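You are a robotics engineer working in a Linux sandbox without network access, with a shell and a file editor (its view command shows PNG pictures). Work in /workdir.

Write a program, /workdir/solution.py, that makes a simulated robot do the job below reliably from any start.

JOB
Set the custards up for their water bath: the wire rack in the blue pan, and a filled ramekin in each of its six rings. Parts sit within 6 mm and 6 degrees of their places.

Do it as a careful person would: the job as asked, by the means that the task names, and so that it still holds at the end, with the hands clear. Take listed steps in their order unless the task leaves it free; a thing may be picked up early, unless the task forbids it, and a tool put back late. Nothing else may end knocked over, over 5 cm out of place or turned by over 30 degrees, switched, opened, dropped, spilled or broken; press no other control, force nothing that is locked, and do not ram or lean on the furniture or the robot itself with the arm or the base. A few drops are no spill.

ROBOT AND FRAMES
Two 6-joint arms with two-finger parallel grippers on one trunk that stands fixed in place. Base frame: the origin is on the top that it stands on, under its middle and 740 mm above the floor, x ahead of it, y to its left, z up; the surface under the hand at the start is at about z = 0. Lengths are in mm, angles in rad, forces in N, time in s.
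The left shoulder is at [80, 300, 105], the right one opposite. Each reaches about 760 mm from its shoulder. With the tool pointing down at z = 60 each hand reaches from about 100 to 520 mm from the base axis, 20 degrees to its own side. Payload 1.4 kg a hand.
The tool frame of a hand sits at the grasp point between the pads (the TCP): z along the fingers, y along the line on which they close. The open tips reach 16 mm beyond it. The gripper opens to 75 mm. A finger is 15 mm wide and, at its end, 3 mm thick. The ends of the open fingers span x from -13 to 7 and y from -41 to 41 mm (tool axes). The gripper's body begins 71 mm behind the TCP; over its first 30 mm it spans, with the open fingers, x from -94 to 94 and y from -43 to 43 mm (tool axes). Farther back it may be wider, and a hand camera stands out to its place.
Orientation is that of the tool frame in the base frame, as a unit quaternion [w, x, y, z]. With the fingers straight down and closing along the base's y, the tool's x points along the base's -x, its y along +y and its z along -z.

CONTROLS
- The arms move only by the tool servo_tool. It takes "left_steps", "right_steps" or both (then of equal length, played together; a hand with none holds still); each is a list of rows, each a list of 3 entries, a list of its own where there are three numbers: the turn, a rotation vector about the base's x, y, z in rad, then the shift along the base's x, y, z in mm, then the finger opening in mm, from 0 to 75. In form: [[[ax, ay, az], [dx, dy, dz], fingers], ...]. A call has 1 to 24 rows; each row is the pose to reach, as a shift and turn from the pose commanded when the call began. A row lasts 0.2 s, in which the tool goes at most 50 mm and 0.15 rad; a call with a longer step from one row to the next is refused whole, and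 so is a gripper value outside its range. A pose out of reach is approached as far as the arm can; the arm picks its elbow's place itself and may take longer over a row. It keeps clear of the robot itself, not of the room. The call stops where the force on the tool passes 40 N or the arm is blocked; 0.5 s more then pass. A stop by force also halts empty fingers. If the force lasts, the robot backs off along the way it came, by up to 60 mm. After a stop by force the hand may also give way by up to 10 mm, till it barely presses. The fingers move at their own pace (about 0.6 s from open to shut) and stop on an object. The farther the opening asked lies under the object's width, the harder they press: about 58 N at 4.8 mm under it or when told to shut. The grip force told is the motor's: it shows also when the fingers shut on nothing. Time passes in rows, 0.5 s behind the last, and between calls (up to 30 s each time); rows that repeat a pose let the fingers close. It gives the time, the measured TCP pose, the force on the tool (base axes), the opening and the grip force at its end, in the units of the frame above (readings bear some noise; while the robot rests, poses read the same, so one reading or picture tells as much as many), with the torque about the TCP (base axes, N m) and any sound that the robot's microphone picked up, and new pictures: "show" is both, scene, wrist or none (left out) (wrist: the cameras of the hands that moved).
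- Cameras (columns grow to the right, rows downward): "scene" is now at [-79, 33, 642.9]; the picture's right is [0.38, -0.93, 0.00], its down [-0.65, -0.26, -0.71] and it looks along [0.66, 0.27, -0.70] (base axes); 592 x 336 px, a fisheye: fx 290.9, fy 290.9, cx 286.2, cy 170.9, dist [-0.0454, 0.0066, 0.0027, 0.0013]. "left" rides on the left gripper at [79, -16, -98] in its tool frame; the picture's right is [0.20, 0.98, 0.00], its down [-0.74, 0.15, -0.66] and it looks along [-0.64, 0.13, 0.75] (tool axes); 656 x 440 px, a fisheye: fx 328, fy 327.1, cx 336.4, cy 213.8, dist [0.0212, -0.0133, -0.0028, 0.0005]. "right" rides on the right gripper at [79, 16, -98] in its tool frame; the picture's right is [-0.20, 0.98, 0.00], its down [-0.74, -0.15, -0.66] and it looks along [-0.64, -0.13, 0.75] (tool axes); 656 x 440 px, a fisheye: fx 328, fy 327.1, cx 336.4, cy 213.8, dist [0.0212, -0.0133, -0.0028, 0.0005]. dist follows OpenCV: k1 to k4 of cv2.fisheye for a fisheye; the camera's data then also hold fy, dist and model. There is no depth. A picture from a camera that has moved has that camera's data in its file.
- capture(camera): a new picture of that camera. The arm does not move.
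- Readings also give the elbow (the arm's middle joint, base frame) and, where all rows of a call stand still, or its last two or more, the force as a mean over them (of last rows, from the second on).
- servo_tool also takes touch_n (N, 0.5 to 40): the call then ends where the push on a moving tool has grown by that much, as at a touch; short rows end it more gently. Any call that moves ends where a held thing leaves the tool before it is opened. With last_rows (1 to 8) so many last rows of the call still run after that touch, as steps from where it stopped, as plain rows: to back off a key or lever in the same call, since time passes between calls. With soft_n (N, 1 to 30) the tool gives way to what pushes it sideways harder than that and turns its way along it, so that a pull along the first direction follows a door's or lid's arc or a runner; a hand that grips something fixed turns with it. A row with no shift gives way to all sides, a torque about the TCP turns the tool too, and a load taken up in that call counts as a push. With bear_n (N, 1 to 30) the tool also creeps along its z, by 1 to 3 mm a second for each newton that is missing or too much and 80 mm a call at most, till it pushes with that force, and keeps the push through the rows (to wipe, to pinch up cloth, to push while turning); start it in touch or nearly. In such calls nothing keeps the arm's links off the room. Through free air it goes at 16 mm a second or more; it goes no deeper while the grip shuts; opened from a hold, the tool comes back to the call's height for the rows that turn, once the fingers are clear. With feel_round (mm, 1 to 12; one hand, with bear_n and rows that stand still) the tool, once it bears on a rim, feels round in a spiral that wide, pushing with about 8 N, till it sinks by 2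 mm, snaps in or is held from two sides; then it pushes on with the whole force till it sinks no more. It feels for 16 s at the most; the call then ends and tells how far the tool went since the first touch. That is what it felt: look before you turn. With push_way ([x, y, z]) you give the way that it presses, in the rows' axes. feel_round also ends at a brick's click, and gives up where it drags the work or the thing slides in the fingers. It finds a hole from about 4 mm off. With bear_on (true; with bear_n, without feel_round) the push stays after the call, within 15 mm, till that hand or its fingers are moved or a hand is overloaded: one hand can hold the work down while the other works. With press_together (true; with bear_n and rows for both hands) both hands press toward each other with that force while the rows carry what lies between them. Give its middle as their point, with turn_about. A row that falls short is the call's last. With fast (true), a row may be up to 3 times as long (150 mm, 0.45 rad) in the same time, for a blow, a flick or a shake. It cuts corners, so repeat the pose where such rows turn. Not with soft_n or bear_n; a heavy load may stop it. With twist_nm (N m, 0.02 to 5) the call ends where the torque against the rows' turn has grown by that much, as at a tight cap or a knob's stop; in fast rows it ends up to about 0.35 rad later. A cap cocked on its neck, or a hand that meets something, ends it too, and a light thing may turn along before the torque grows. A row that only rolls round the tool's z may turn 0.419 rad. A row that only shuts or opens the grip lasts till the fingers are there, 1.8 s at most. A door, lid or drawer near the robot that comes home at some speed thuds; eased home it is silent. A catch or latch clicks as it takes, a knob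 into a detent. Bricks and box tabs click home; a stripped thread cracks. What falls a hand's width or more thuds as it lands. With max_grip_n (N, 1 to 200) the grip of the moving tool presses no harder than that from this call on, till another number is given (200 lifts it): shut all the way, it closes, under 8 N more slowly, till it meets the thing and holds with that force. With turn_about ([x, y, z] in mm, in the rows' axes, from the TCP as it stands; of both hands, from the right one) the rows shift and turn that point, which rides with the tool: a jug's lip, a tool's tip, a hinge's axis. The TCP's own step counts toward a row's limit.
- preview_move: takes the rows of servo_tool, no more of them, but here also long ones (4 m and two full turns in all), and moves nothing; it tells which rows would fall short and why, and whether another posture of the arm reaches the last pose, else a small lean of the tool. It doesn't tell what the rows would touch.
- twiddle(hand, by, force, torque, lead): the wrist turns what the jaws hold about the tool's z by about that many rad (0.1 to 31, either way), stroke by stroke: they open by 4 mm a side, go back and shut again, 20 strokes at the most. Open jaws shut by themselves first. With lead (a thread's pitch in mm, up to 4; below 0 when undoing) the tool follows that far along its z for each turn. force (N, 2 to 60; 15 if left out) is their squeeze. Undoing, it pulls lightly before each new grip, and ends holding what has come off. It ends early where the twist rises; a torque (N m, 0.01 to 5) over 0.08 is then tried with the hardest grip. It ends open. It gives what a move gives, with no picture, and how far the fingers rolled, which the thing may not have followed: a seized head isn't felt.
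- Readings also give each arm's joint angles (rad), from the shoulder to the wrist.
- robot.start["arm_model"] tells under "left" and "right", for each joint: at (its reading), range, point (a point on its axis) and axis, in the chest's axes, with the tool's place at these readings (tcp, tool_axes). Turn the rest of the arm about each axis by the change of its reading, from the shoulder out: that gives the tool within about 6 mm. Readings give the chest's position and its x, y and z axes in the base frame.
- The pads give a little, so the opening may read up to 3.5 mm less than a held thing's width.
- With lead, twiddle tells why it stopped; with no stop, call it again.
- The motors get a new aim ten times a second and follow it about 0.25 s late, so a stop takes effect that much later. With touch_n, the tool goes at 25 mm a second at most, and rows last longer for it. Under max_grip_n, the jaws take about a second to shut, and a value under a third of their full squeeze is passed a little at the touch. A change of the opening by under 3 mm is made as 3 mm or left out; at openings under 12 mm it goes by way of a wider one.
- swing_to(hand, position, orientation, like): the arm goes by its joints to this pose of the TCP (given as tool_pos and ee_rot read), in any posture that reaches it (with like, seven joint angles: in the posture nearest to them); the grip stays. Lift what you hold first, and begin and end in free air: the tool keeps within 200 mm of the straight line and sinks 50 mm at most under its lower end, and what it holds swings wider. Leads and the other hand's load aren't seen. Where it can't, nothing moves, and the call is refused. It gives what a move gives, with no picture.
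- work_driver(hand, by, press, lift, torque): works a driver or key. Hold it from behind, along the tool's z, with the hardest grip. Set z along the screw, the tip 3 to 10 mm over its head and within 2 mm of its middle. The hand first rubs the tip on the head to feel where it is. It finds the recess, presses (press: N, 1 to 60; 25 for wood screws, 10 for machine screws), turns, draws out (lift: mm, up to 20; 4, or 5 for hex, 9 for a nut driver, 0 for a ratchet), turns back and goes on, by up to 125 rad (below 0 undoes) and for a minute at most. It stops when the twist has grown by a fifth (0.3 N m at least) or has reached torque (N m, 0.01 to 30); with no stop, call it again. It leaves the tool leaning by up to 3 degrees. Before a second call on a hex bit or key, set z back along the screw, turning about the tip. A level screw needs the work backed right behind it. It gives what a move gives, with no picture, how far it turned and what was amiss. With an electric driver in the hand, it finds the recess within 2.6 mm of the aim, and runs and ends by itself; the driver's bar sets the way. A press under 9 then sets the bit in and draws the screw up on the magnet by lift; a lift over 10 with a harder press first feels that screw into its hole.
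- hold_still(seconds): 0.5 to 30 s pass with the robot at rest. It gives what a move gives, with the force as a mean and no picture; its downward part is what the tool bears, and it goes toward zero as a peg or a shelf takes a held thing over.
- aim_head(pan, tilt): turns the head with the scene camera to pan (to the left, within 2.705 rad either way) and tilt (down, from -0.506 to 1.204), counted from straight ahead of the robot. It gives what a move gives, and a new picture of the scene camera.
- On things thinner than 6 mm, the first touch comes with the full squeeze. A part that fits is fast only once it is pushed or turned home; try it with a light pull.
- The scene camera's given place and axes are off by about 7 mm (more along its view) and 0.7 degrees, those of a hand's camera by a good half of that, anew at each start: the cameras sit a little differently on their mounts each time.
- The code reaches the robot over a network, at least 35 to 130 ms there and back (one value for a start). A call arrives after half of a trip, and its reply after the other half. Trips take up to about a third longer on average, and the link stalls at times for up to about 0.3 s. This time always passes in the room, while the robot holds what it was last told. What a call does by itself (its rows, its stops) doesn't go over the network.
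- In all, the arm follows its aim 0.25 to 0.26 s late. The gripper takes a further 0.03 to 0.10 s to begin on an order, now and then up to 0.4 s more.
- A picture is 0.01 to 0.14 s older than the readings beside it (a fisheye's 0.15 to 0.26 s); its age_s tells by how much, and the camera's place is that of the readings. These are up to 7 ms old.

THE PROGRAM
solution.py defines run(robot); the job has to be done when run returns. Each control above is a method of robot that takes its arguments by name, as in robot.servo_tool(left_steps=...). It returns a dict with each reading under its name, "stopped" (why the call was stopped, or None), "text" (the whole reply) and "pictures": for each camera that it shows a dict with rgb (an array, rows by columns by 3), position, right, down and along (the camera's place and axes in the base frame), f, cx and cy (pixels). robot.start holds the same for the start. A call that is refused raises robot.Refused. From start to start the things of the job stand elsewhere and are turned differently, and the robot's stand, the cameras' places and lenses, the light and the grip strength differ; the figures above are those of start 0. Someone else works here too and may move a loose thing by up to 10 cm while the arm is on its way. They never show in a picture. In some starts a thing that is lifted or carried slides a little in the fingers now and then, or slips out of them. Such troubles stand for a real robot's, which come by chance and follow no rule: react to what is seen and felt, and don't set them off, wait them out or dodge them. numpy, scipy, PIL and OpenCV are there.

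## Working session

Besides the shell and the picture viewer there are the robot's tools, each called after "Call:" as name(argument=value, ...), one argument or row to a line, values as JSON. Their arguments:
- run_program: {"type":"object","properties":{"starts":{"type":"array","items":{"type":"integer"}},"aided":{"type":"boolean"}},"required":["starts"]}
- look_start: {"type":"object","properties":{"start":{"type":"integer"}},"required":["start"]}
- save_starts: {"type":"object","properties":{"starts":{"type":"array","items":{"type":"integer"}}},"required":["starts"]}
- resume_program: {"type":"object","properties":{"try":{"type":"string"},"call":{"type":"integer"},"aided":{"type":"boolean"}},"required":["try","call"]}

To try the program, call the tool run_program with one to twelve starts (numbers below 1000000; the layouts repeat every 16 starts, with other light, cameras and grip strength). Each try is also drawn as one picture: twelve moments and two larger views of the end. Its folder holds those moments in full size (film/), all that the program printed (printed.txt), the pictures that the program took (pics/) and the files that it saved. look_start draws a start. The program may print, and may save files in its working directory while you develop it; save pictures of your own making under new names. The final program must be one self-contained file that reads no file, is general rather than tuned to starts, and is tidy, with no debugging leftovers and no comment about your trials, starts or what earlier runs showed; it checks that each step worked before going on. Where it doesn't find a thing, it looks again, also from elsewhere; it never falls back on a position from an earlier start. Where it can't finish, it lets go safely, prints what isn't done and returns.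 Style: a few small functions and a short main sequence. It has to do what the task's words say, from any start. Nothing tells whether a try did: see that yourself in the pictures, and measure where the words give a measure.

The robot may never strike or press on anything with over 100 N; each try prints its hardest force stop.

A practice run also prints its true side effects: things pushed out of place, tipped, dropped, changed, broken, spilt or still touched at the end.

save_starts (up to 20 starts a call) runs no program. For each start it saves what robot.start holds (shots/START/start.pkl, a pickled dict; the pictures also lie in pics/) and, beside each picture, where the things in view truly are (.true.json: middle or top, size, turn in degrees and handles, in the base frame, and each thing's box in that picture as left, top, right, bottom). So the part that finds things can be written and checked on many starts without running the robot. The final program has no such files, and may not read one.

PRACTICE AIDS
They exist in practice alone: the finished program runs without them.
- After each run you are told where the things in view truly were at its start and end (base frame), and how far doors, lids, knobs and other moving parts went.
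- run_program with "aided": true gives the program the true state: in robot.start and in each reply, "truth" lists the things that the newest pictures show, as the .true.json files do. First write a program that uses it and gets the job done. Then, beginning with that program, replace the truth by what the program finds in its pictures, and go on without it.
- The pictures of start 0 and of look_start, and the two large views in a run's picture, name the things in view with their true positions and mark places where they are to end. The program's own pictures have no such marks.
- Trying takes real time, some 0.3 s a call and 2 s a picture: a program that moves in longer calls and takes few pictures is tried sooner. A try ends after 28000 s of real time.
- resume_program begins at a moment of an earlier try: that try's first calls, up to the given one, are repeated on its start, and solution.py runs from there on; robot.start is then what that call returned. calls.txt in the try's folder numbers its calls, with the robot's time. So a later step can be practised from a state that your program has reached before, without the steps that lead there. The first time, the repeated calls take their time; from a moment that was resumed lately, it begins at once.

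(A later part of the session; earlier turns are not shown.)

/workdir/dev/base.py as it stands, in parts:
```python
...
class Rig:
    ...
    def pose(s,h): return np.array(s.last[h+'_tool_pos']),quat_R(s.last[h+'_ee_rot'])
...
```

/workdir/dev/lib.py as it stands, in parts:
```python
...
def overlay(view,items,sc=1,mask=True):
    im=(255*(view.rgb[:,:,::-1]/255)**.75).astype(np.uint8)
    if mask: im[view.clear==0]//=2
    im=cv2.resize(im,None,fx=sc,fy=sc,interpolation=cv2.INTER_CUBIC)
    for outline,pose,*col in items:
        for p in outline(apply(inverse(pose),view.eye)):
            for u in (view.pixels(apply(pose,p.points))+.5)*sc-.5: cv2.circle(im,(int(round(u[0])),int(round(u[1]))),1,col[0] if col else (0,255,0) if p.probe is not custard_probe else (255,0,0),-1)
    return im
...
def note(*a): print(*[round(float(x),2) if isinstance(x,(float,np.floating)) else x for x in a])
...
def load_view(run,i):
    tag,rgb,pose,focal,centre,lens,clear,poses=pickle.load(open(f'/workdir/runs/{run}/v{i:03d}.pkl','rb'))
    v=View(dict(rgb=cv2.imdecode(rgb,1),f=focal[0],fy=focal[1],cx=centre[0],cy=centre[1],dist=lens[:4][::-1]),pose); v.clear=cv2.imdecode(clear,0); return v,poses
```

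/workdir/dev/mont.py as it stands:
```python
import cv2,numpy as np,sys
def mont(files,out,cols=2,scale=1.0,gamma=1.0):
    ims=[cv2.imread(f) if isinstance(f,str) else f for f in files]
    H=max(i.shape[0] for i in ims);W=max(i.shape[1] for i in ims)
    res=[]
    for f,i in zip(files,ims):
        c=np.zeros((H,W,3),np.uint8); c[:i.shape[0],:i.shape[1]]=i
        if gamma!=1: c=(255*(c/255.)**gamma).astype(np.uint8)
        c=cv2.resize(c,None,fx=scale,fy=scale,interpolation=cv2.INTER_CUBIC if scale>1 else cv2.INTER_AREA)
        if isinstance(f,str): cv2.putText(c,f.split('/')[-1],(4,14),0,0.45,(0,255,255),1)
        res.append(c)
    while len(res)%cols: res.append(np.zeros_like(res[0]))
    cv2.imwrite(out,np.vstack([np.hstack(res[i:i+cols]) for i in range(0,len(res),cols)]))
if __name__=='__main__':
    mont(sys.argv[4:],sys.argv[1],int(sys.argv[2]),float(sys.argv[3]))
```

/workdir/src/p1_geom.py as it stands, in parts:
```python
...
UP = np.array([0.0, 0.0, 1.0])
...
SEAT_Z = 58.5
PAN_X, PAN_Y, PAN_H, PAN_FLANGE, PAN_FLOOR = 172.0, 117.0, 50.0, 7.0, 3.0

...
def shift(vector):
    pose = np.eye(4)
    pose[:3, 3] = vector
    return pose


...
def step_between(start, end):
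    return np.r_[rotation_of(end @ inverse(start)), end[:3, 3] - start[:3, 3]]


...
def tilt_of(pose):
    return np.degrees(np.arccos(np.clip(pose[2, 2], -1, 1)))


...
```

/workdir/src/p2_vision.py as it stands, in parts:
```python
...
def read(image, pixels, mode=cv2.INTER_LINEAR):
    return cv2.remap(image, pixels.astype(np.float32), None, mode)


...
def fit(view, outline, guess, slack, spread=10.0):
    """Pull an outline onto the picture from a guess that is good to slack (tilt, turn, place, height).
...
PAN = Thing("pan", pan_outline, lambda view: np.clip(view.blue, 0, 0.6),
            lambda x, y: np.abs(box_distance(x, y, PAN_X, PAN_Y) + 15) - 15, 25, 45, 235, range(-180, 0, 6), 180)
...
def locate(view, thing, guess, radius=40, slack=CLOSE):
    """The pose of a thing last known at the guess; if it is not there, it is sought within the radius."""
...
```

```bash
cd /workdir; cat src/p4_task.py; cat dev/build.py dev/tail.py dev/lib.py dev/v.py
```

```text
# ---------------------------------------------------------------- moving about

TRAVEL_Z = 150.0                 # of the empty hand
LOW_Z, HIGH_Z = 126.0, 158.0     # of a carried ramekin's rim: over the others, over the rack's handles
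RACK_Z = 80.0                    # of the carried rack's feet
RING_OPENING, WALL_OPENING, VIEW_OPENING = 46.0, 22.0, 75.0


def hand_pose(position, heading, lean):
    """The tool pointing down, its fingers leaning towards the heading."""
    return level_pose(position, heading) @ turn([0, -lean, 0]) @ POINTING_DOWN


def around(arm, heading, radius, height=0.0):
    return arm.base @ turn(UP * heading) @ shift([radius, 0, height])


def rise(arm):
    """Take the empty hand straight up, leaning it outwards as far as the reach demands."""
    if arm.tool[2, 3] < TRAVEL_Z - 10:
        above = shift(UP * (TRAVEL_Z - arm.tool[2, 3])) @ arm.tool
        across = turn(UP * arm.bearing_to(above))[:3, 1]
        poses = [nudged(above, np.r_[-lean * across, 0, 0, 0]) for lean in range(0, 45, 4)]
        arm.move(next(filter(arm.reaches, poses), above), 30)


def park(arm):
    heading = 45 if arm.side == "left" else -30
    pose = hand_pose(around(arm, heading, 260, TRAVEL_Z)[:3, 3], heading, 10)
    if gap(arm.tool, pose) > 15:
        rise(arm)
        arm.swing(pose)


def look_down_on(arm, target, swivel=0, back=20):
    """A picture of the target from the height of travel."""
    heading = arm.bearing_to(target) + (swivel if gap(target, arm.base) > 230 else 70)
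    for lean in range(5, 50, 5):
        spot = level_pose(target[:3, 3], heading) @ shift([-back - 2 * lean, 0, 0])
        spot = around(arm, arm.bearing_to(spot), max(gap(spot, arm.base), 190), TRAVEL_Z)
        pose = hand_pose(spot[:3, 3], heading, lean)
        if arm.reaches(pose):
            rise(arm)
            arm.swing(pose)
            return arm.look()
    raise Trouble("a thing lies out of reach")


def grasp(arm, thing, pose, grip, opening):
    """Bring the open fingers to the grip, a tool pose in the thing's frame, and shut them."""
    arm.set_fingers(opening)
    for height, pace in ((40, 25), (4, 12)):
        arm.move(pose @ shift(UP * height) @ grip, pace)
        seen = locate(arm.look(), thing, pose)
        if gap(seen, pose) > 25:
            raise Trouble(f"the {thing.name} has been moved")
        pose = seen
    arm.settle(pose @ grip)
    arm.set_fingers(0)
    if arm.width < 1.5:
        raise Trouble(f"the fingers missed the {thing.name}")
    arm.held = inverse(arm.tool) @ pose


def carry(arm, thing, pose, pace=25.0, within=np.inf):
    """Take what the hand holds to the pose and see how it sits in the fingers; gives the picture."""
    arm.settle(pose, pace, within)
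    view = arm.look()
    if arm.width < 1.5:
        raise Trouble(f"the {thing.name} slipped out of the fingers")
    arm.held = inverse(arm.tool) @ locate(view, thing, arm.load)
    return view


def lower(arm, pose, give):
    """Ease the load down to the pose or till it rests, which the arm shows by lagging give mm.

    Gives the height over the pose at which it ended.
    """
    over, lag = arm.load[2, 3] - pose[2, 3], 0.0
    while over > 0.5 and lag < give:
        step = min(max(over / 2, 5), 10)
        arm.move(shift(UP * (over - step)) @ pose)
        over, before = arm.load[2, 3] - pose[2, 3], over
        lag += step - (before - over)
    return over


def let_go(arm, opening):
    arm.set_fingers(opening)
    arm.move(shift(UP * 30) @ arm.tool, 12)
    rise(arm)


# ---------------------------------------------------------------- what is known of the table

class Job:
    def __init__(self, robot):
        self.robot, self.left, self.right = robot, Arm(robot, "left"), Arm(robot, "right")
        self.pan = self.rack = None
        self.rack_set = False
        self.seated = {}    # number of a ring: pose of its ramekin in the rack's frame
        self.loose = []     # poses of the other ramekins

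    @property
    def bath(self):
        """The rack as it looks in the pan, with the ramekins set so far."""
        return RACK._replace(outline=partial(bath_outline, list(self.seated.values())))

    def seat(self, ring):
        return self.rack @ shift(RINGS[ring] + UP * SEAT_Z)

    def clearance(self, points):
        """Least distance from the points to the pan, the handles, the leaflet, the ramekins and the arms' feet."""
        x, y, z = apply(inverse(self.pan), points).T
        gaps = [np.maximum(np.abs(box_distance(x, y, PAN_X, PAN_Y) + 3.5) - 3.5, z - PAN_H),
                np.maximum(box_distance(np.abs(x) - HANDLE_X, y, 6.5, 36), z - HANDLE_Z - 10),
                np.maximum(PAN_Y + 15 + 0.4 * z - y, np.abs(x) - 225)]
        posts = [(cup, RIM_R) for cup in self.loose + [self.rack @ cup for cup in self.seated.values()]]
        for post, radius in posts + [(arm.base @ shift(UP * 200), 70) for arm in (self.left, self.right)]:
            x, y, z = apply(inverse(post), points).T
            gaps.append(np.maximum(np.hypot(x, y) - radius, z))
        return np.min(gaps)


HEAD_AIMS = [(0.0, 0.9), (-0.5, 0.9), (0.55, 0.85), (0.0, 1.15)]


def head_views(job):
    """Pictures of the table from the head, with the arms out of the way."""
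    park(job.left)
    park(job.right)
    for pan, tilt in HEAD_AIMS:
        yield View(job.robot.aim_head(pan=pan, tilt=tilt)["pictures"]["scene"])


def find_pan(job):
    for view in head_views(job):
        found = best_fit(view, pan_outline, candidates(view, PAN, np.array([350.0, 150, 0]), 350, 5), (0.3, 5, 20, 1))
        snap("head pan", view, [(pan_outline, found.pose)]); note("head pan", found.match, int(found.count), p6(found.pose))  # dev
        if found.match > 0.6 and found.count > 90:
            return levelled(facing(found.pose, -90, 180), 0)
    raise Trouble("cannot find the pan")


def find_rack(job):
    arm = job.left
    spots = [around(arm, heading, 400) for heading in (40, 70, 5, -30, -60)]
    for spot in spots if job.rack is None else [job.rack] + spots:
        view = look_down_on(arm, spot)
        found = best_fit(view, rack_outline, candidates(view, RACK, spot[:3, 3] * [1, 1, 0], 200, 7), LOOSE)
        snap("find rack", view, [(rack_outline, found.pose)]); note("find rack", found.match, int(found.count), p6(found.pose))  # dev
        if found.match > 0.7 and found.count > 200:
            return found.pose
    raise Trouble("cannot find the rack")


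def calibrate(arm, thing, pose, height, swivels):
    """Learn the arm's errors from several views of a level thing; gives the thing's pose."""
    for count, swivel in enumerate(swivels):
        seen = locate(look_down_on(arm, pose, swivel, 40), thing, pose, 60, LOOSE)
        pose = arm.learn(seen, height, count > 0)
    return pose


def find_ramekins(job):
    """Note the ramekins that are not in their rings, the nearest to the left arm first; gives the picture."""
    seats = [job.seat(ring) for ring in job.seated]
    for view in head_views(job):
        cups = ramekins_in(view, np.array([350.0, 50]), 480, 20, AFAR)
        job.loose = sorted((cup for cup in cups if all(gap(cup, seat) > 50 for seat in seats)),
                           key=partial(gap, job.left.base))
        if job.loose:
            return view
    raise Trouble("cannot find another ramekin")


def free_spot(job, view):
    """A plain, free patch of the table that both arms reach with ease."""
    colour, handy = cv2.blur(view.blue, (5, 5)), shift([170, 10, 0])

    def cost(spot):
        disc = apply(spot, np.vstack([circle(radius, UP, 16)[0] for radius in (30, 60)]))
        return (gap(spot, handy) + 400 * np.ptp(read(colour, view.pixels(disc)[None]))
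                + 5 * max(0, 90 - job.clearance(spot[None, :3, 3])))

    return shift(UP * CUP_H) @ min((shift([x, y, 0]) for x in range(140, 330, 15) for y in range(-110, 140, 15)), key=cost)


# ---------------------------------------------------------------- the rack

def ring_pinch(lean):
    """Fingers inside the two middle rings, both edges of each finger on the wire."""
    return hand_pose(UP * RING_Z, 0, lean) @ shift([8.5, 0, 4])


def move_rack(job):
    arm = job.left
    rack = facing(job.rack, arm.bearing_to(job.rack) - 25, 180)
    plans = [(levelled(rack, height), ring_pinch(lean)) for height in (RACK_Z, 50, 25) for lean in (8, 12, 16, 21)]
    plans = [(lifted, grip) for lifted, grip in plans if arm.reaches(lifted @ grip)]
    if not plans:
        raise Trouble("the rack is out of reach")
    lifted, grip = plans[0]
    grasp(arm, RACK, rack, grip, RING_OPENING)
    carry(arm, RACK, lifted, 15)

    # It is turned well short of the leaflet, and the wrist allows the last of the turn only near the pan.
    aside = job.pan @ shift([-110, -55, RACK_Z + 20])
    if abs(heading_of(rack) - heading_of(aside)) > 20:
        spot = shift([min(rack[0, 3], aside[0, 3]), rack[1, 3], RACK_Z])
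        arm.move(spot @ turn(UP * heading_of(rack)))
        carry(arm, RACK, spot @ turn(UP * max(heading_of(aside), arm.bearing_to(spot) - 105)))
    job.pan = locate(carry(arm, RACK, aside), PAN, job.pan, 130)
    for height in (75, 58):
        job.pan = locate(carry(arm, RACK, levelled(job.pan, job.pan[2, 3] + height), within=2), PAN, job.pan, 130)
    place = levelled(job.pan, job.pan[2, 3] + PAN_FLOOR)
    arm.settle(shift(UP * 30) @ place, 10, 1.5)
    lower(arm, shift(UP * -2) @ place, 16)
    job.rack = arm.load
    let_go(arm, RING_OPENING)


def rack_in_place(job):
    """Whether the rack lies flat in the middle of the pan."""
    view = look_down_on(job.left, job.pan, -job.left.bearing_to(job.pan), 60)
    job.rack = facing(locate(view, job.bath, job.rack, 130), heading_of(job.pan), 180)
    job.pan = locate(view, PAN, job.pan, 130)
    miss = step_between(shift(UP * PAN_FLOOR) @ job.pan, job.rack)
    note("RACK MISS", miss)  # dev
    return np.linalg.norm(miss[:3]) < 3 and np.hypot(*miss[3:5]) < 4 and abs(miss[5]) < 7


def set_rack(job):
    job.pan = find_pan(job)
    job.rack = find_rack(job)
    if not job.left.sightings:
        job.rack = calibrate(job.left, RACK, job.rack, 0, (20, -40))
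    move_rack(job)
    if not rack_in_place(job):
        raise Trouble("the rack does not sit in the middle of the pan")
    job.rack = calibrate(job.left, job.bath, job.rack, PAN_FLOOR, (-35, 35))
    job.pan = shift(UP * -PAN_FLOOR) @ job.rack
    job.rack_set = True


# ---------------------------------------------------------------- the ramekins

HAND = np.vstack([finger_points(corners, side, WALL_OPENING) for side in (-1, 1) for corners in (
    polyline([(7, 2.5, 16), (8, 7, -12), (8.5, 18, -40)], 8)[0], polyline([(-5, 2.5, 16), (-24, 7, -10), (-46, 18, -42)], 8)[0])]
    + list(product((-48, 14, 55, 94), (-40, 0, 40), (-75, -100))))


def wall_pinch(side, lean):
    """Fingers flat on the wall at the ramekin's left or right side, their tips above the custard."""
    return shift([0, side * (WALL_R - 0.8), -4.5]) @ turn([-side * TAPER, 0, 0]) @ hand_pose([0, 0, 0], 0, lean) @ shift([1.5, 0, -11])


def way_out(job, arm, cup):
    """Where a ramekin is lifted to, and from there the nearest place at which the arm moves freely."""
    heading = arm.bearing_to(cup)
    inner = around(arm, heading, np.clip(gap(cup, arm.base) - 90, 260, 380), HIGH_Z)
    foot = np.linspace(cup[:3, 3], inner[:3, 3], 10) * [1, 1, 0] + UP * (HANDLE_Z - 5)
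    x, y, _ = apply(inverse(job.pan), foot).T
    by_handle = box_distance(np.abs(x) - HANDLE_X, y, 6.5, 36).min() < RIM_R + 25
    return levelled(cup, HIGH_Z if by_handle else LOW_Z), inner


def best_posture(job, arm, cup, grip):
    """The cost of working on a ramekin at this pose with this grip, and its frame turned to suit best."""
    options = []
    for swivel in range(-90, 91, 15):
        pose = facing(cup, arm.bearing_to(cup) + swivel)
        options.append((abs(swivel) / 8 + 3 * max(0, 12 - job.clearance(apply(pose @ grip, HAND))), pose))
    for cost, pose in sorted(options, key=lambda option: option[0]):
        if arm.reaches(way_out(job, arm, pose)[0] @ grip) and arm.reaches(pose @ grip):
            return cost, pose
    return np.inf, cup


def best_pinch(job, arm, cup, goal):
    """The grip that suits both the ramekin and its goal best, and the ramekin's frame for it."""
    best = (np.inf, None, None)
    for lean, side in product((12, 17, 22, 27, 32, 37), (-1, 1)):
        if lean < best[0]:
            grip = wall_pinch(side, lean)
            cost, pose = best_posture(job, arm, cup, grip)
            cost += lean + best_posture(job, arm, goal, grip)[0] if cost < np.inf else 0
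            if cost < best[0]:
                best = (cost, grip, pose)
                note("   pinch", side, lean, cost, heading_of(pose) - arm.bearing_to(pose))  # dev
    if best[1] is None:
        raise Trouble("a ramekin is out of reach")
    return best[1:]


def pick_ramekin(job, arm, cup, goal):
    """Take up the loose ramekin nearest to that pose; gives where it stood."""
    seats = [job.seat(ring) for ring in job.seated]
    seen = ramekins_in(look_down_on(arm, cup), cup[:3, 3], 170, 8, LOOSE)
    seen = sorted((other for other in seen if all(gap(other, seat) > 40 for seat in seats)), key=partial(gap, cup))
    if not seen or gap(seen[0], cup) > 60:
        raise Trouble("a ramekin is not where it was seen")
    job.loose = seen[1:] + [other for other in job.loose if all(gap(other, known) > 55 for known in seen + [cup])]
    grip, cup = best_pinch(job, arm, seen[0], goal)
    grasp(arm, RAMEKIN, cup, grip, WALL_OPENING + 6)
    above, inner = way_out(job, arm, cup)
    carry(arm, RAMEKIN, shift(UP * 25) @ cup, 8)
    arm.move(shift(UP * 4) @ above, 15)
    carry(arm, RAMEKIN, inner, 20)
    return cup


def set_on_table(job, arm, spot):
    spot = best_posture(job, arm, spot, inverse(arm.held))[1]
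    above, inner = way_out(job, arm, spot)
    arm.move(inner)
    carry(arm, RAMEKIN, above, 20)
    carry(arm, RAMEKIN, shift(UP * 22) @ spot, 15)
    lower(arm, shift(UP * -8) @ spot, 10)
    cup = arm.load
    let_go(arm, WALL_OPENING)
    return cup


def sight_ring(job, pose, pace, within=np.inf):
    """Carry the ramekin to the pose, and find the rack anew in the same picture."""
    view = carry(job.left, RAMEKIN, pose, pace, within)
    hide_ramekin(view, job.left.load)
    job.rack = locate(view, job.bath, job.rack, 130)
    job.pan = shift(UP * -PAN_FLOOR) @ job.rack


def set_in_ring(job, ring):
    arm = job.left
    sight_ring(job, way_out(job, arm, job.seat(ring))[1], 25)
    seat = best_posture(job, arm, job.seat(ring), inverse(arm.held))[1]
    heading = heading_of(seat)
    sight_ring(job, way_out(job, arm, seat)[0], 20, 3)
    for height in (45, 27):
        sight_ring(job, shift(UP * height) @ facing(job.seat(ring), heading), 12, 2)
    seat = facing(job.seat(ring), heading)
    arm.settle(shift(UP * 24) @ seat, within=1.5)
    over = lower(arm, shift(UP * -2) @ seat, 10)
    note("OVER", over, step_between(seat, arm.load))  # dev
    let_go(arm, WALL_OPENING)


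def check_ring(job, ring):
    """Look whether a ramekin sits level in the middle of the ring, and note it."""
    job.seated.pop(ring, None)
    view = look_down_on(job.left, job.seat(ring), 0, 40)
    cup = locate(view, RAMEKIN, job.seat(ring), slack=LOOSE)
    hide_ramekin(view, cup)
    job.rack = locate(view, job.bath, job.rack)
    cup = inverse(job.rack) @ cup
    miss = cup[:3, 3] - RINGS[ring] - UP * SEAT_Z
    note("RING MISS", ring, miss, tilt_of(cup))  # dev
    if tilt_of(cup) > 4 or np.linalg.norm(miss) > 5:
        raise Trouble(f"the ramekin in ring {ring + 1} does not sit right")
    job.seated[ring] = cup


def fill_ring(job, ring, attempt):
    view = find_ramekins(job)
    cup = job.loose[attempt % len(job.loose)]
    if gap(cup, job.left.base) > 460:
        arm = min(job.left, job.right, key=lambda arm: gap(cup, arm.base))
        if not arm.sightings:
            calibrate(arm, job.bath, job.rack, PAN_FLOOR, (20, -20))
        spot = free_spot(job, view)
        note("RELAY", arm.side, p6(cup), p6(spot))  # dev
        pick_ramekin(job, arm, cup, spot)
        cup = set_on_table(job, arm, spot)
        park(arm)
    note("FILL", ring, p6(cup))  # dev
    pick_ramekin(job, job.left, cup, job.seat(ring))
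    set_in_ring(job, ring)
    check_ring(job, ring)


# ---------------------------------------------------------------- the job

def run(robot):
    job = Job(robot)
    set_rack(job)
    for ring in range(6):
        fill_ring(job, ring, 0)
    park(job.left)
import sys,glob,re
src=''.join(open(f).read() for f in sorted(glob.glob('/workdir/src/p*.py')))
if sys.argv[1:]==['final']:
    src=''.join(l for l in src.splitlines(True) if not l.rstrip().endswith('# dev'))
else:
    src+=open('/workdir/dev/tail.py').read()+''.join(open(f).read() for f in sys.argv[1:])
open('/workdir/solution.py','w').write(src); compile(src,'solution.py','exec'); print(len(src.splitlines()),'lines')


import pickle as _pk
np.set_printoptions(suppress=True, linewidth=200, precision=1)
_LOG = open("log.txt", "w"); _N = [0]; _VIEWS = []
def note(*a):
    print(*[round(float(x), 2) if isinstance(x, (float, np.floating)) else x for x in a], file=_LOG, flush=True)
def p6(P):
    return np.r_[P[:3, 3], np.degrees(P[:2, 2]), bearing(P[:3, 0])]
def snap(tag, view, items=()):
    im = (255 * (view.rgb[:, :, ::-1] / 255) ** .75).astype(np.uint8)
    im[view.clear == 0] = im[view.clear == 0] * .6
    for outline, pose in items:
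        for p in outline(apply(inverse(pose), view.eye)):
            if len(p.points):
                for u in view.pixels(apply(pose, p.points)):
                    if np.abs(u).max() < 2000: cv2.circle(im, (int(round(u[0])), int(round(u[1]))), 1, (0, 255, 0), -1)
    cv2.putText(im, f"{_N[0]} {tag}", (4, 14), 0, .5, (0, 255, 255), 1)
    cv2.imwrite(f"v{_N[0]:03d}.jpg", im, [1, 85]); note("  snap", _N[0], tag)
    _pk.dump((tag, cv2.imencode(".png", view.rgb)[1], view.pose, view.focal, view.centre, view.lens, cv2.imencode(".png", view.clear)[1], [p for o, p in items]), open(f"v{_N[0]:03d}.pkl", "wb"))
    _N[0] += 1
_play = Arm.play
def _logged_play(self, path):
    try: _play(self, path)
    finally:
        r = self.reading
        extra = [l[:160] for l in r["text"].split("\n") if any(w in l for w in ("reach", "sound", "heard", "slip", "meet", "thud"))]
        note("    .", self.side[0], "t", r["time_s"], "n", len(path), "at", self.load[:3, 3], "miss", step_between(self.chain(path[-1])[0], self.chain(self.joints)[0]), "F", r[self.side + "_contact_force"], "w", self.width, r["stopped"] or "", extra or "")
Arm.play = _logged_play
import sys,pickle,json,glob
sys.path.insert(0,'/workdir/dev')
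for f in sorted(glob.glob('/workdir/src/p*.py')): exec(compile(open(f).read(),f,'exec'))
from mont import mont
np.set_printoptions(suppress=True,linewidth=200,precision=2)
def read_pose(st,h):
    q=st[h+'_ee_rot']; P=shift(st[h+'_tool_pos']); P[:3,:3]=Rotation.from_quat([*q[1:],q[0]]).as_matrix(); return P
def overlay(view,items,sc=1,mask=True):
    im=(255*(view.rgb[:,:,::-1]/255)**.75).astype(np.uint8)
    if mask: im[view.clear==0]//=2
    im=cv2.resize(im,None,fx=sc,fy=sc,interpolation=cv2.INTER_CUBIC)
    for outline,pose,*col in items:
        for p in outline(apply(inverse(pose),view.eye)):
            for u in (view.pixels(apply(pose,p.points))+.5)*sc-.5: cv2.circle(im,(int(round(u[0])),int(round(u[1]))),1,col[0] if col else (0,255,0) if p.probe is not custard_probe else (255,0,0),-1)
    return im
def truth0(s):
    th={}
    for c in ['scene','left','right']:
        for t in json.load(open(f'/workdir/shots/{s}/pics/000_{c}.true.json'))['things']: th[(t['name'],tuple(t['centre']))]=t
    return list(th.values())

def note(*a): print(*[round(float(x),2) if isinstance(x,(float,np.floating)) else x for x in a])
def snap(*a): pass
def p6(P): return np.r_[P[:3,3],np.degrees(P[:2,2]),bearing(P[:3,0])]
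def load_view(run,i):
    tag,rgb,pose,focal,centre,lens,clear,poses=pickle.load(open(f'/workdir/runs/{run}/v{i:03d}.pkl','rb'))
    v=View(dict(rgb=cv2.imdecode(rgb,1),f=focal[0],fy=focal[1],cx=centre[0],cy=centre[1],dist=lens[:4][::-1]),pose); v.clear=cv2.imdecode(clear,0); return v,poses
import sys; sys.path.insert(0,'/workdir/dev')
from mont import *
run,cols,scale=sys.argv[1],int(sys.argv[2]),float(sys.argv[3])
mont([cv2.imread(f'/workdir/runs/{run}/v{int(i):03d}.jpg') for i in sys.argv[4:]],'/workdir/pics/a.png',cols,scale)
```

```bash
cd /workdir; grep -v -E "^    \. " runs/009_start0/log.txt | tail -50; ls runs/009_start0 | head -50; cat runs/009_start0/printed.txt | tail -20
```

```text
  snap 0 head pan
head pan 1.0 202 [398.7 214.1  -0.1   0.1  -0.  -90.8]
  snap 1 find rack
find rack 0.92 384 [351.  572.4   0.6   1.9  -2.3  -5.2]
  snap 2 rack
rack 0.93 421 [350.4 572.8   0.5   1.8  -2.3  -5. ] d [ 0.1 -0.1  0.2 -0.6  0.5 -0.1]
learn left [ 0.   0.   0.   0.1 -2.9  0.1  0.7  8.4  0.1] [360.8 568.6  -0.    0.   -0.1  -5.1]
  snap 3 rack
rack 0.93 361 [360.  568.6   0.5   0.1   0.2  -5.4] d [-0.3  0.  -0.3 -0.8 -0.   0.5]
learn left [-0.   0.   0.   0.1 -2.8  0.   0.5  8.2 -0.3] [359.9 568.9   0.2   0.    0.1  -5.5]
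  snap 4 rack
rack 0.94 249 [361.2 569.9  -0.3   0.1  -0.1  -5.7] d [ 0.2  0.  -0.2  1.3  1.  -0.5]
  snap 5 rack
rack 0.91 201 [361.6 570.8  -0.6  -0.   -0.1  -5.6] d [ 0.  -0.1  0.2  0.4  0.9 -0.3]
  snap 6 rack
rack 0.89 168 [357.  568.6  68.1   1.3   1.1  -5.4] d [ 0.1 -0.2  0.2 -1.5  1.5  0.6]
  snap 7 rack
rack 0.92 173 [344.  568.3  81.7  -0.9   1.4 -61.8] d [ 0.3 -0.1 -0.1  0.1  0.3  0. ]
  snap 8 rack
rack 0.88 167 [344.8 326.8 102.    0.2  -0.2 -90.8] d [ 0.3  0.2 -0.   0.   0.3 -0.2]
  snap 9 pan
pan 0.92 104 [391.7 216.4   0.4   0.   -0.1 -93.3] d [ 0.1  0.  -2.6 -6.9  2.4  0.4]
  snap 10 rack
rack 0.87 165 [391.2 215.7  75.   -0.1  -0.3 -93.2] d [-0.1 -0.1  0.   0.  -0.1  0. ]
  snap 11 pan
pan 0.9 85 [394.9 214.    0.3   0.1   0.2 -92.9] d [-0.3  0.   0.5  3.2 -2.4 -0.1]
  snap 12 rack
rack 0.89 168 [395.5 213.9  58.6  -0.2   0.2 -92.9] d [-0.1  0.  -0.  -0.1 -0.1  0.1]
  snap 13 pan
pan 0.81 71 [395.4 216.2   0.2   0.2   0.3 -92.7] d [-0.1  0.1  0.1  0.5  2.2 -0.1]
  snap 14 rack
rack 0.87 404 [393.6 213.7   3.5   0.2   0.7 -92.4] d [-0.5  0.2  0.1 -2.  -2.3  0.7]
  snap 15 pan
pan 1.0 140 [398.7 215.2  -0.1   1.6   1.4 -93.1] d [-1.1  1.4 -0.4  3.3 -1.  -0.2]
RACK MISS [ 0.7 -1.4  0.7 -5.1 -1.5  0.5]
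calls.txt
film
film.png
log.txt
pics
printed.txt
solution.py
v000.jpg
v000.pkl
v001.jpg
v001.pkl
v002.jpg
v002.pkl
v003.jpg
v003.pkl
v004.jpg
v004.pkl
v005.jpg
v005.pkl
v006.jpg
v006.pkl
v007.jpg
v007.pkl
v008.jpg
v008.pkl
v009.jpg
v009.pkl
v010.jpg
v010.pkl
v011.jpg
v011.pkl
v012.jpg
v012.pkl
v013.jpg
v013.pkl
v014.jpg
v014.pkl
v015.jpg
v015.pkl
Traceback (most recent call last):
  File "solution.py", line 1001, in run
    set_rack(job)
    ~~~~~~~~^^^^^
  File "solution.py", line 856, in set_rack
    raise Trouble("the rack does not sit in the middle of the pan")
<run_path>.Trouble: the rack does not sit in the middle of the pan
```

```bash
cd /workdir; cat > dev/t15.py <<'E'
exec(open('/workdir/dev/lib.py').read())
v,(rack,)=load_view('009_start0',14)
for sl in [(0.2,3,10,0.5),(0.05,3,10,0.1),(0.5,3,10,1),(1.5,2,8,6)]:
    f=fit(v,pan_outline,rack@shift(-UP*3.5),sl)
    print(sl,f.match,f.count,step_between(f.pose@shift(UP*3.5),rack))
f=fit(v,pan_outline,rack@shift(-UP*3.5),(0.05,3,10,0.1))
cv2.imwrite('pics/a.png',overlay(v,[(pan_outline,f.pose,(0,0,255)),(partial(bath_outline,[]),rack)],2))
E
OMP_NUM_THREADS=1 python3 dev/t15.py
```

```text
(0.2, 3, 10, 0.5) 1.0 135.0 [-0.01  0.05  0.43  1.12 -0.57 -0.59]
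(0.05, 3, 10, 0.1) 1.0 135.0 [-0.    0.01  0.44  1.03 -0.42 -0.05]
(0.5, 3, 10, 1) 1.0 135.0 [ 0.09  0.07  0.42  1.11 -0.82 -0.79]
(1.5, 2, 8, 6) 1.0 134.0 [ 0.47  0.07  0.47  1.07 -1.63 -0.98]
```

View /workdir/pics/a.png

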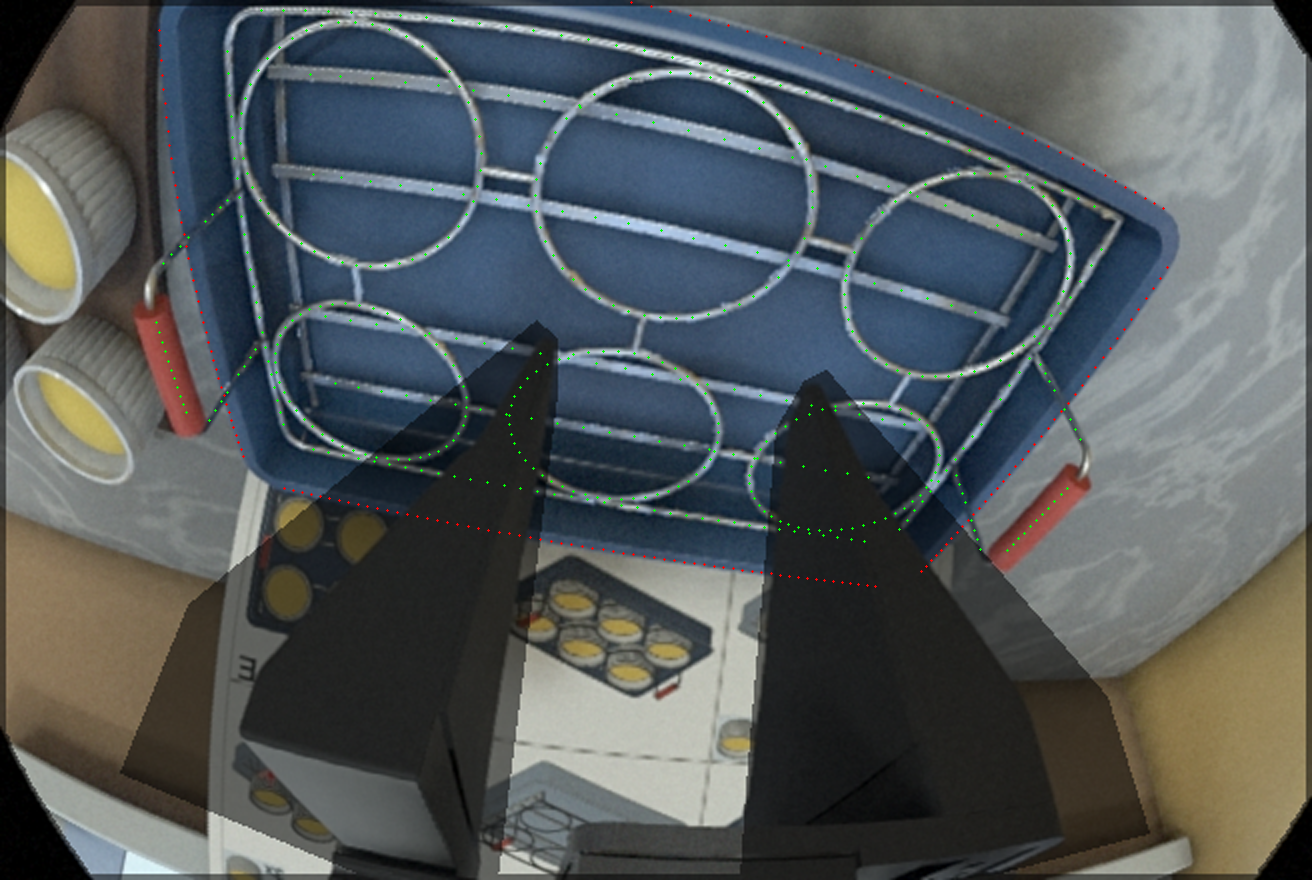

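```bash
cd /workdir; python3 - <<'E'
import re
p='src/p4_task.py'; s=open(p).read()
old=s[s.index('    job.pan = locate(view, PAN, job.pan, 130)\n    miss = step_between(shift(UP * PAN_FLOOR)'):s.index('def set_rack')]
new='''    pan = fit(view, pan_outline, job.rack @ shift(UP * -PAN_FLOOR), (0.1, 3, 10, 0.3))
    miss = step_between(pan.pose, job.rack)
    note("RACK MISS", pan.match, miss, tilt_of(job.rack), job.rack[2, 3])  # dev
    flat = tilt_of(job.rack) < 3.5 and abs(job.rack[2, 3] - PAN_FLOOR) < 10
    return flat and pan.match > 0.7 and abs(miss[2]) < 4 and np.hypot(*miss[3:5]) < 4.5


'''
s=s.replace(old,new); open(p,'w').write(s)
p='src/p1_geom.py'; s=open(p).read(); s=s.replace('50.0, 7.0, 3.0','50.0, 7.0, 3.5'); open(p,'w').write(s)
E
python3 dev/build.py
```

```text
1034 lines
```

Call:
run_program(
  starts=[0],
  aided=true,
)

```text
start 0: the program crashed; ended at 34 s after 21 calls; force stops 0; side effects: none; picture: runs/010_start0/film.png
truly, at the start (base frame, mm): enamel pan middle [395.0, 216.0, 25.0], turned -91.0 degrees; wire rack middle [358.0, 568.0, 47.0], turned -3.0 degrees; filled ramekin middle [194.0, -211.0, 31.0], turned -54.0 degrees; filled ramekin middle [355.0, -171.0, 34.0], turned -76.0 degrees; filled ramekin middle [472.0, -189.0, 34.0], turned -53.0 degrees; filled ramekin middle [174.0, 28.0, 24.0], turned -96.0 degrees; filled ramekin middle [373.0, -53.0, 34.0], turned -7.0 degrees; filled ramekin middle [491.0, -72.0, 34.0], turned 16.0 degrees; ramekin board middle [364.0, -112.0, 5.0], turned -99.0 degrees; bath leaflet middle [623.0, 230.0, 133.0], turned -90.0 degrees
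truly, at the end (base frame, mm): enamel pan middle [395.0, 216.0, 25.0], turned -91.0 degrees; wire rack middle [353.0, 565.0, 47.0], turned -3.0 degrees; filled ramekin middle [194.0, -211.0, 31.0], turned -54.0 degrees; filled ramekin middle [355.0, -171.0, 34.0], turned -76.0 degrees; filled ramekin middle [472.0, -189.0, 34.0], turned -53.0 degrees; filled ramekin middle [174.0, 28.0, 24.0], turned -96.0 degrees; filled ramekin middle [373.0, -53.0, 34.0], turned -7.0 degrees; filled ramekin middle [491.0, -72.0, 34.0], turned 16.0 degrees; ramekin board middle [364.0, -112.0, 5.0], turned -99.0 degrees; bath leaflet middle [623.0, 230.0, 133.0], turned -90.0 degrees
Traceback (most recent call last):
  File "solution.py", line 1002, in run
    set_rack(job)
    ~~~~~~~~^^^^^
  File "solution.py", line 855, in set_rack
    move_rack(job)
    ~~~~~~~~~^^^^^
  File "solution.py", line 821, in move_rack
    carry(arm, RACK, lifted, 15)
    ~~~~~^^^^^^^^^^^^^^^^^^^^^^^
  File "solution.py", line 682, in carry
    arm.settle(pose, pace, within)
    ~~~~~~~~~~^^^^^^^^^^^^^^^^^^^^
  File "solution.py", line 589, in settle
    self.move(pose, pace)
    ~~~~~~~~~^^^^^^^^^^^^
  File "solution.py", line 585, in move
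    self.play(path[1:])
    ~~~~~~~~~^^^^^^^^^^
  File "solution.py", line 1029, in _logged_play
    try: _play(self, path)
         ~~~~~^^^^^^^^^^^^
  File "solution.py", line 575, in play
    raise Trouble(self.reading["stopped"])
<run_path>.Trouble: stopped in row 6 (left hand): the held thing left the tool; the commanded pose is now the measured one
```

```bash
cd /workdir; cat runs/010_start0/log.txt | cut -c1-260 | tail -30; echo; grep -n -A14 "snap 5" runs/009_start0/log.txt | cut -c1-260; cat runs/010_start0/calls.txt | tail; diff <(cut -c1-200 runs/010_start0/log.txt) <(cut -c1-200 runs/009_start0/log.txt) | head -20
```

```text
    . l t 1.6 n 4 at [396.1 296.8 146.8] miss [ 0.   0.4 -0.1 -0.5  0.1 -3.2] F [0.0, -0.1, -0.5] w 75.0  
    . l t 4.2 n 10 at [244.9 482.7 154.7] miss [ 0.4 -0.2 -0.2  1.1 -1.1  4.7] F [3.9, 4.3, 4.2] w 75.0  
    . r t 5.8 n 4 at [ 398.3 -295.5  148.3] miss [-0.   0.2  0.2  1.4  1.  -1.7] F [-8.1, -0.6, -4.9] w 75.0  
    . r t 8.0 n 8 at [ 284.6 -430.2  151.7] miss [ 0.   0.1 -0.1 -0.5 -0.2  1.8] F [6.0, -2.5, 2.5] w 75.0  
  snap 0 head pan
head pan 1.0 202 [398.5 213.9  -0.1   0.1  -0.  -90.9]
    . l t 12.2 n 6 at [342.9 539.6 148. ] miss [ 0.1 -0.2  0.5 -0.5  1.8 -2. ] F [-7.8, -5.6, -4.4] w 75.0  
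  snap 1 find rack
find rack 0.91 379 [351.7 571.9   0.2   1.9  -2.3  -5.4]
    . l t 16.0 n 7 at [330.  525.3 149.7] miss [-0.4 -0.1 -0.6  1.  -2.1 -0.3] F [1.3, 0.7, -0.2] w 75.0  
  snap 2 rack
rack 0.92 415 [350.9 573.2   0.7   1.6  -2.3  -4.9] d [ 0.1 -0.2  0.5 -0.8  1.3  0.5]
learn left [ 0.   0.1  0.1  0.2 -2.7  0.2  1.1  8.1  0.1] [360.8 568.7  -0.    0.   -0.1  -5. ]
    . l t 19.3 n 12 at [309.9 567.6 150.8] miss [ 0.2 -0.   0.6 -0.9  0.4  0.8] F [-0.2, -0.7, -0.6] w 75.0  
  snap 3 rack
rack 0.92 360 [358.9 568.6  -0.7   0.3   0.4  -5.2] d [-0.4  0.3 -0.1 -1.8 -0.1 -0.7]
learn left [-0.  -0.   0.   0.1 -2.7 -0.1  0.5  7.8 -0.2] [359.1 569.3  -0.4   0.2   0.2  -5.4]
    . l t 21.2 n 4 at [310.  567.7 151. ] miss [ 0.1  0.1 -0.1  0.3 -0.2  0.1] F [0.0, 0.3, 0.6] w 46.0  
    . l t 23.2 n 7 at [350.2 573.8  67. ] miss [ 0.3 -0.5  0.7 -1.4  3.5  4.2] F [1.0, -0.1, 1.2] w 46.0  
  snap 4 rack
rack 0.93 250 [360.6 569.9  -0.1   0.1  -0.3  -5.7] d [ 0.5 -0.  -0.3  1.4  0.6  0.3]
    . l t 25.5 n 7 at [354.1 568.7  25.8] miss [-0.2  0.1 -0.4  1.3 -1.8 -1.3] F [-3.0, -0.5, -0.4] w 46.0  
  snap 5 rack
rack 0.92 204 [360.2 570.4  -0.2   0.2  -0.2  -5.6] d [-0.1  0.   0.  -0.3  0.5 -0.1]
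    . l t 27.2 n 4 at [352.4 569.6  20.8] miss [-0.2 -0.  -0.4 -0.1 -1.4 -2.2] F [0.2, -0.6, 0.6] w 46.0  
    . l t 28.6 n 4 at [352.4 569.6  20.8] miss [-0.2 -0.  -0.2 -0.  -1.  -1.5] F [-4.1, -3.3, -0.4] w 46.0  
    . l t 30.0 n 4 at [353.2 571.2  23.5] miss [-0.1 -0.1 -0.1  0.7  0.6  1.1] F [-3.3, -3.0, -0.8] w 46.0  
    . l t 31.6 n 4 at [352.8 571.7  23.5] miss [ 0.1  0.2  0.5 -0.4  0.4  0.1] F [-2.3, -1.8, 0.3] w 26.4  
    . l t 33.8 n 9 at [360.6 569.4  49.2] miss [ -0.1   0.4  -0.4   1.7   0.2 -30.7] F [0.3, 0.2, -0.4] w 0.0 stopped in row 6 (left hand): the held thing left the tool; the commanded pose is now the measured one 

23:  snap 5 rack
24-rack 0.91 201 [361.6 570.8  -0.6  -0.   -0.1  -5.6] d [ 0.  -0.1  0.2  0.4  0.9 -0.3]
25-    . l t 26.9 n 4 at [352.5 569.6  19.1] miss [-0.4  0.3 -0.3 -1.2 -1.9 -3.5] F [1.4, 2.8, 0.0] w 46.0  
26-    . l t 28.3 n 4 at [352.8 569.8  19.7] miss [-0.2  0.1 -0.2 -0.6 -1.1 -1.8] F [0.4, 0.2, -1.4] w 46.0  
27-    . l t 29.7 n 4 at [353.9 572.   22.4] miss [ 0.1 -0.1  0.1  0.4  1.   0.7] F [-0.3, -0.6, -1.1] w 46.0  
28-    . l t 31.3 n 4 at [354.2 572.6  23.2] miss [0.1 0.  0.2 0.3 0.6 0.9] F [-3.7, -2.7, 0.0] w 26.4  
29-    . l t 33.7 n 9 at [358.5 567.1  67.5] miss [ -1.2   1.5  -0.1  -0.7  -1.2 -12.4] F [0.1, -0.9, -6.4] w 26.4  
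30-  snap 6 rack
31-rack 0.89 168 [357.  568.6  68.1   1.3   1.1  -5.4] d [ 0.1 -0.2  0.2 -1.5  1.5  0.6]
32-    . l t 35.4 n 4 at [346.5 568.7  82.8] miss [-0.1 -0.3  0.1  1.2 -0.2  2.7] F [6.3, 4.0, -1.9] w 26.4  
33-    . l t 39.4 n 17 at [343.9 568.   81.7] miss [-1.7 -0.8 -0.  -1.7 -0.3  1.2] F [7.7, 5.7, -1.3] w 26.4  
34-  snap 7 rack
35-rack 0.92 173 [344.  568.3  81.7  -0.9   1.4 -61.8] d [ 0.3 -0.1 -0.1  0.1  0.3  0. ]
36-    . l t 42.8 n 13 at [344.8 326.5 102.1] miss [-0.1  0.1 -0.  -0.4  1.7  2.1] F [0.0, 1.1, -5.0] w 26.4  
37-  snap 8 rack
12 21.2 s servo_tool
13 23.2 s servo_tool
14 23.3 s capture
15 25.5 s servo_tool
16 25.6 s capture
17 27.2 s servo_tool
18 28.6 s servo_tool
19 30.0 s servo_tool
20 31.6 s servo_tool
21 33.8 s servo_tool
1,4c1,4
<     . l t 1.6 n 4 at [396.1 296.8 146.8] miss [ 0.   0.4 -0.1 -0.5  0.1 -3.2] F [0.0, -0.1, -0.5] w 75.0  
<     . l t 4.2 n 10 at [244.9 482.7 154.7] miss [ 0.4 -0.2 -0.2  1.1 -1.1  4.7] F [3.9, 4.3, 4.2] w 75.0  
<     . r t 5.8 n 4 at [ 398.3 -295.5  148.3] miss [-0.   0.2  0.2  1.4  1.  -1.7] F [-8.1, -0.6, -4.9] w 75.0  
<     . r t 8.0 n 8 at [ 284.6 -430.2  151.7] miss [ 0.   0.1 -0.1 -0.5 -0.2  1.8] F [6.0, -2.5, 2.5] w 75.0  
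---
>     . l t 1.6 n 4 at [396.7 296.7 146.1] miss [ 0.   0.6  0.   0.  -0.  -3.9] F [0.1, 0.0, -0.6] w 75.0  
>     . l t 4.2 n 10 at [244.  483.9 154.9] miss [ 0.2 -0.2 -0.   0.3  0.1  4.9] F [2.2, 1.4, 2.3] w 75.0  
>     . r t 5.8 n 4 at [ 398.3 -295.5  148.3] miss [-0.   0.2  0.2  1.4  1.  -1.7] F [-7.6, 0.3, -4.4] w 75.0  
>     . r t 8.0 n 8 at [ 284.3 -430.5  151.8] miss [-0.1  0.1  0.  -0.7 -0.5  1.8] F [2.7, -0.4, 2.0] w 75.0  
6,7c6,7
< head pan 1.0 202 [398.5 213.9  -0.1   0.1  -0.  -90.9]
<     . l t 12.2 n 6 at [342.9 539.6 148. ] miss [ 0.1 -0.2  0.5 -0.5  1.8 -2. ] F [-7.8, -5.6, -4.4] w 75.0  
---
> head pan 1.0 202 [398.7 214.1  -0.1   0.1  -0.  -90.8]
>     . l t 12.2 n 6 at [342.5 538.8 148.9] miss [ 0.4 -0.4  0.3 -0.9  1.  -1.1] F [-3.4, -2.1, -1.7] w 75.0  
9,10c9,10
< find rack 0.91 379 [351.7 571.9   0.2   1.9  -2.3  -5.4]
<     . l t 16.0 n 7 at [330.  525.3 149.7] miss [-0.4 -0.1 -0.6  1.  -2.1 -0.3] F [1.3, 0.7, -0.2] w 75.0  
---
```

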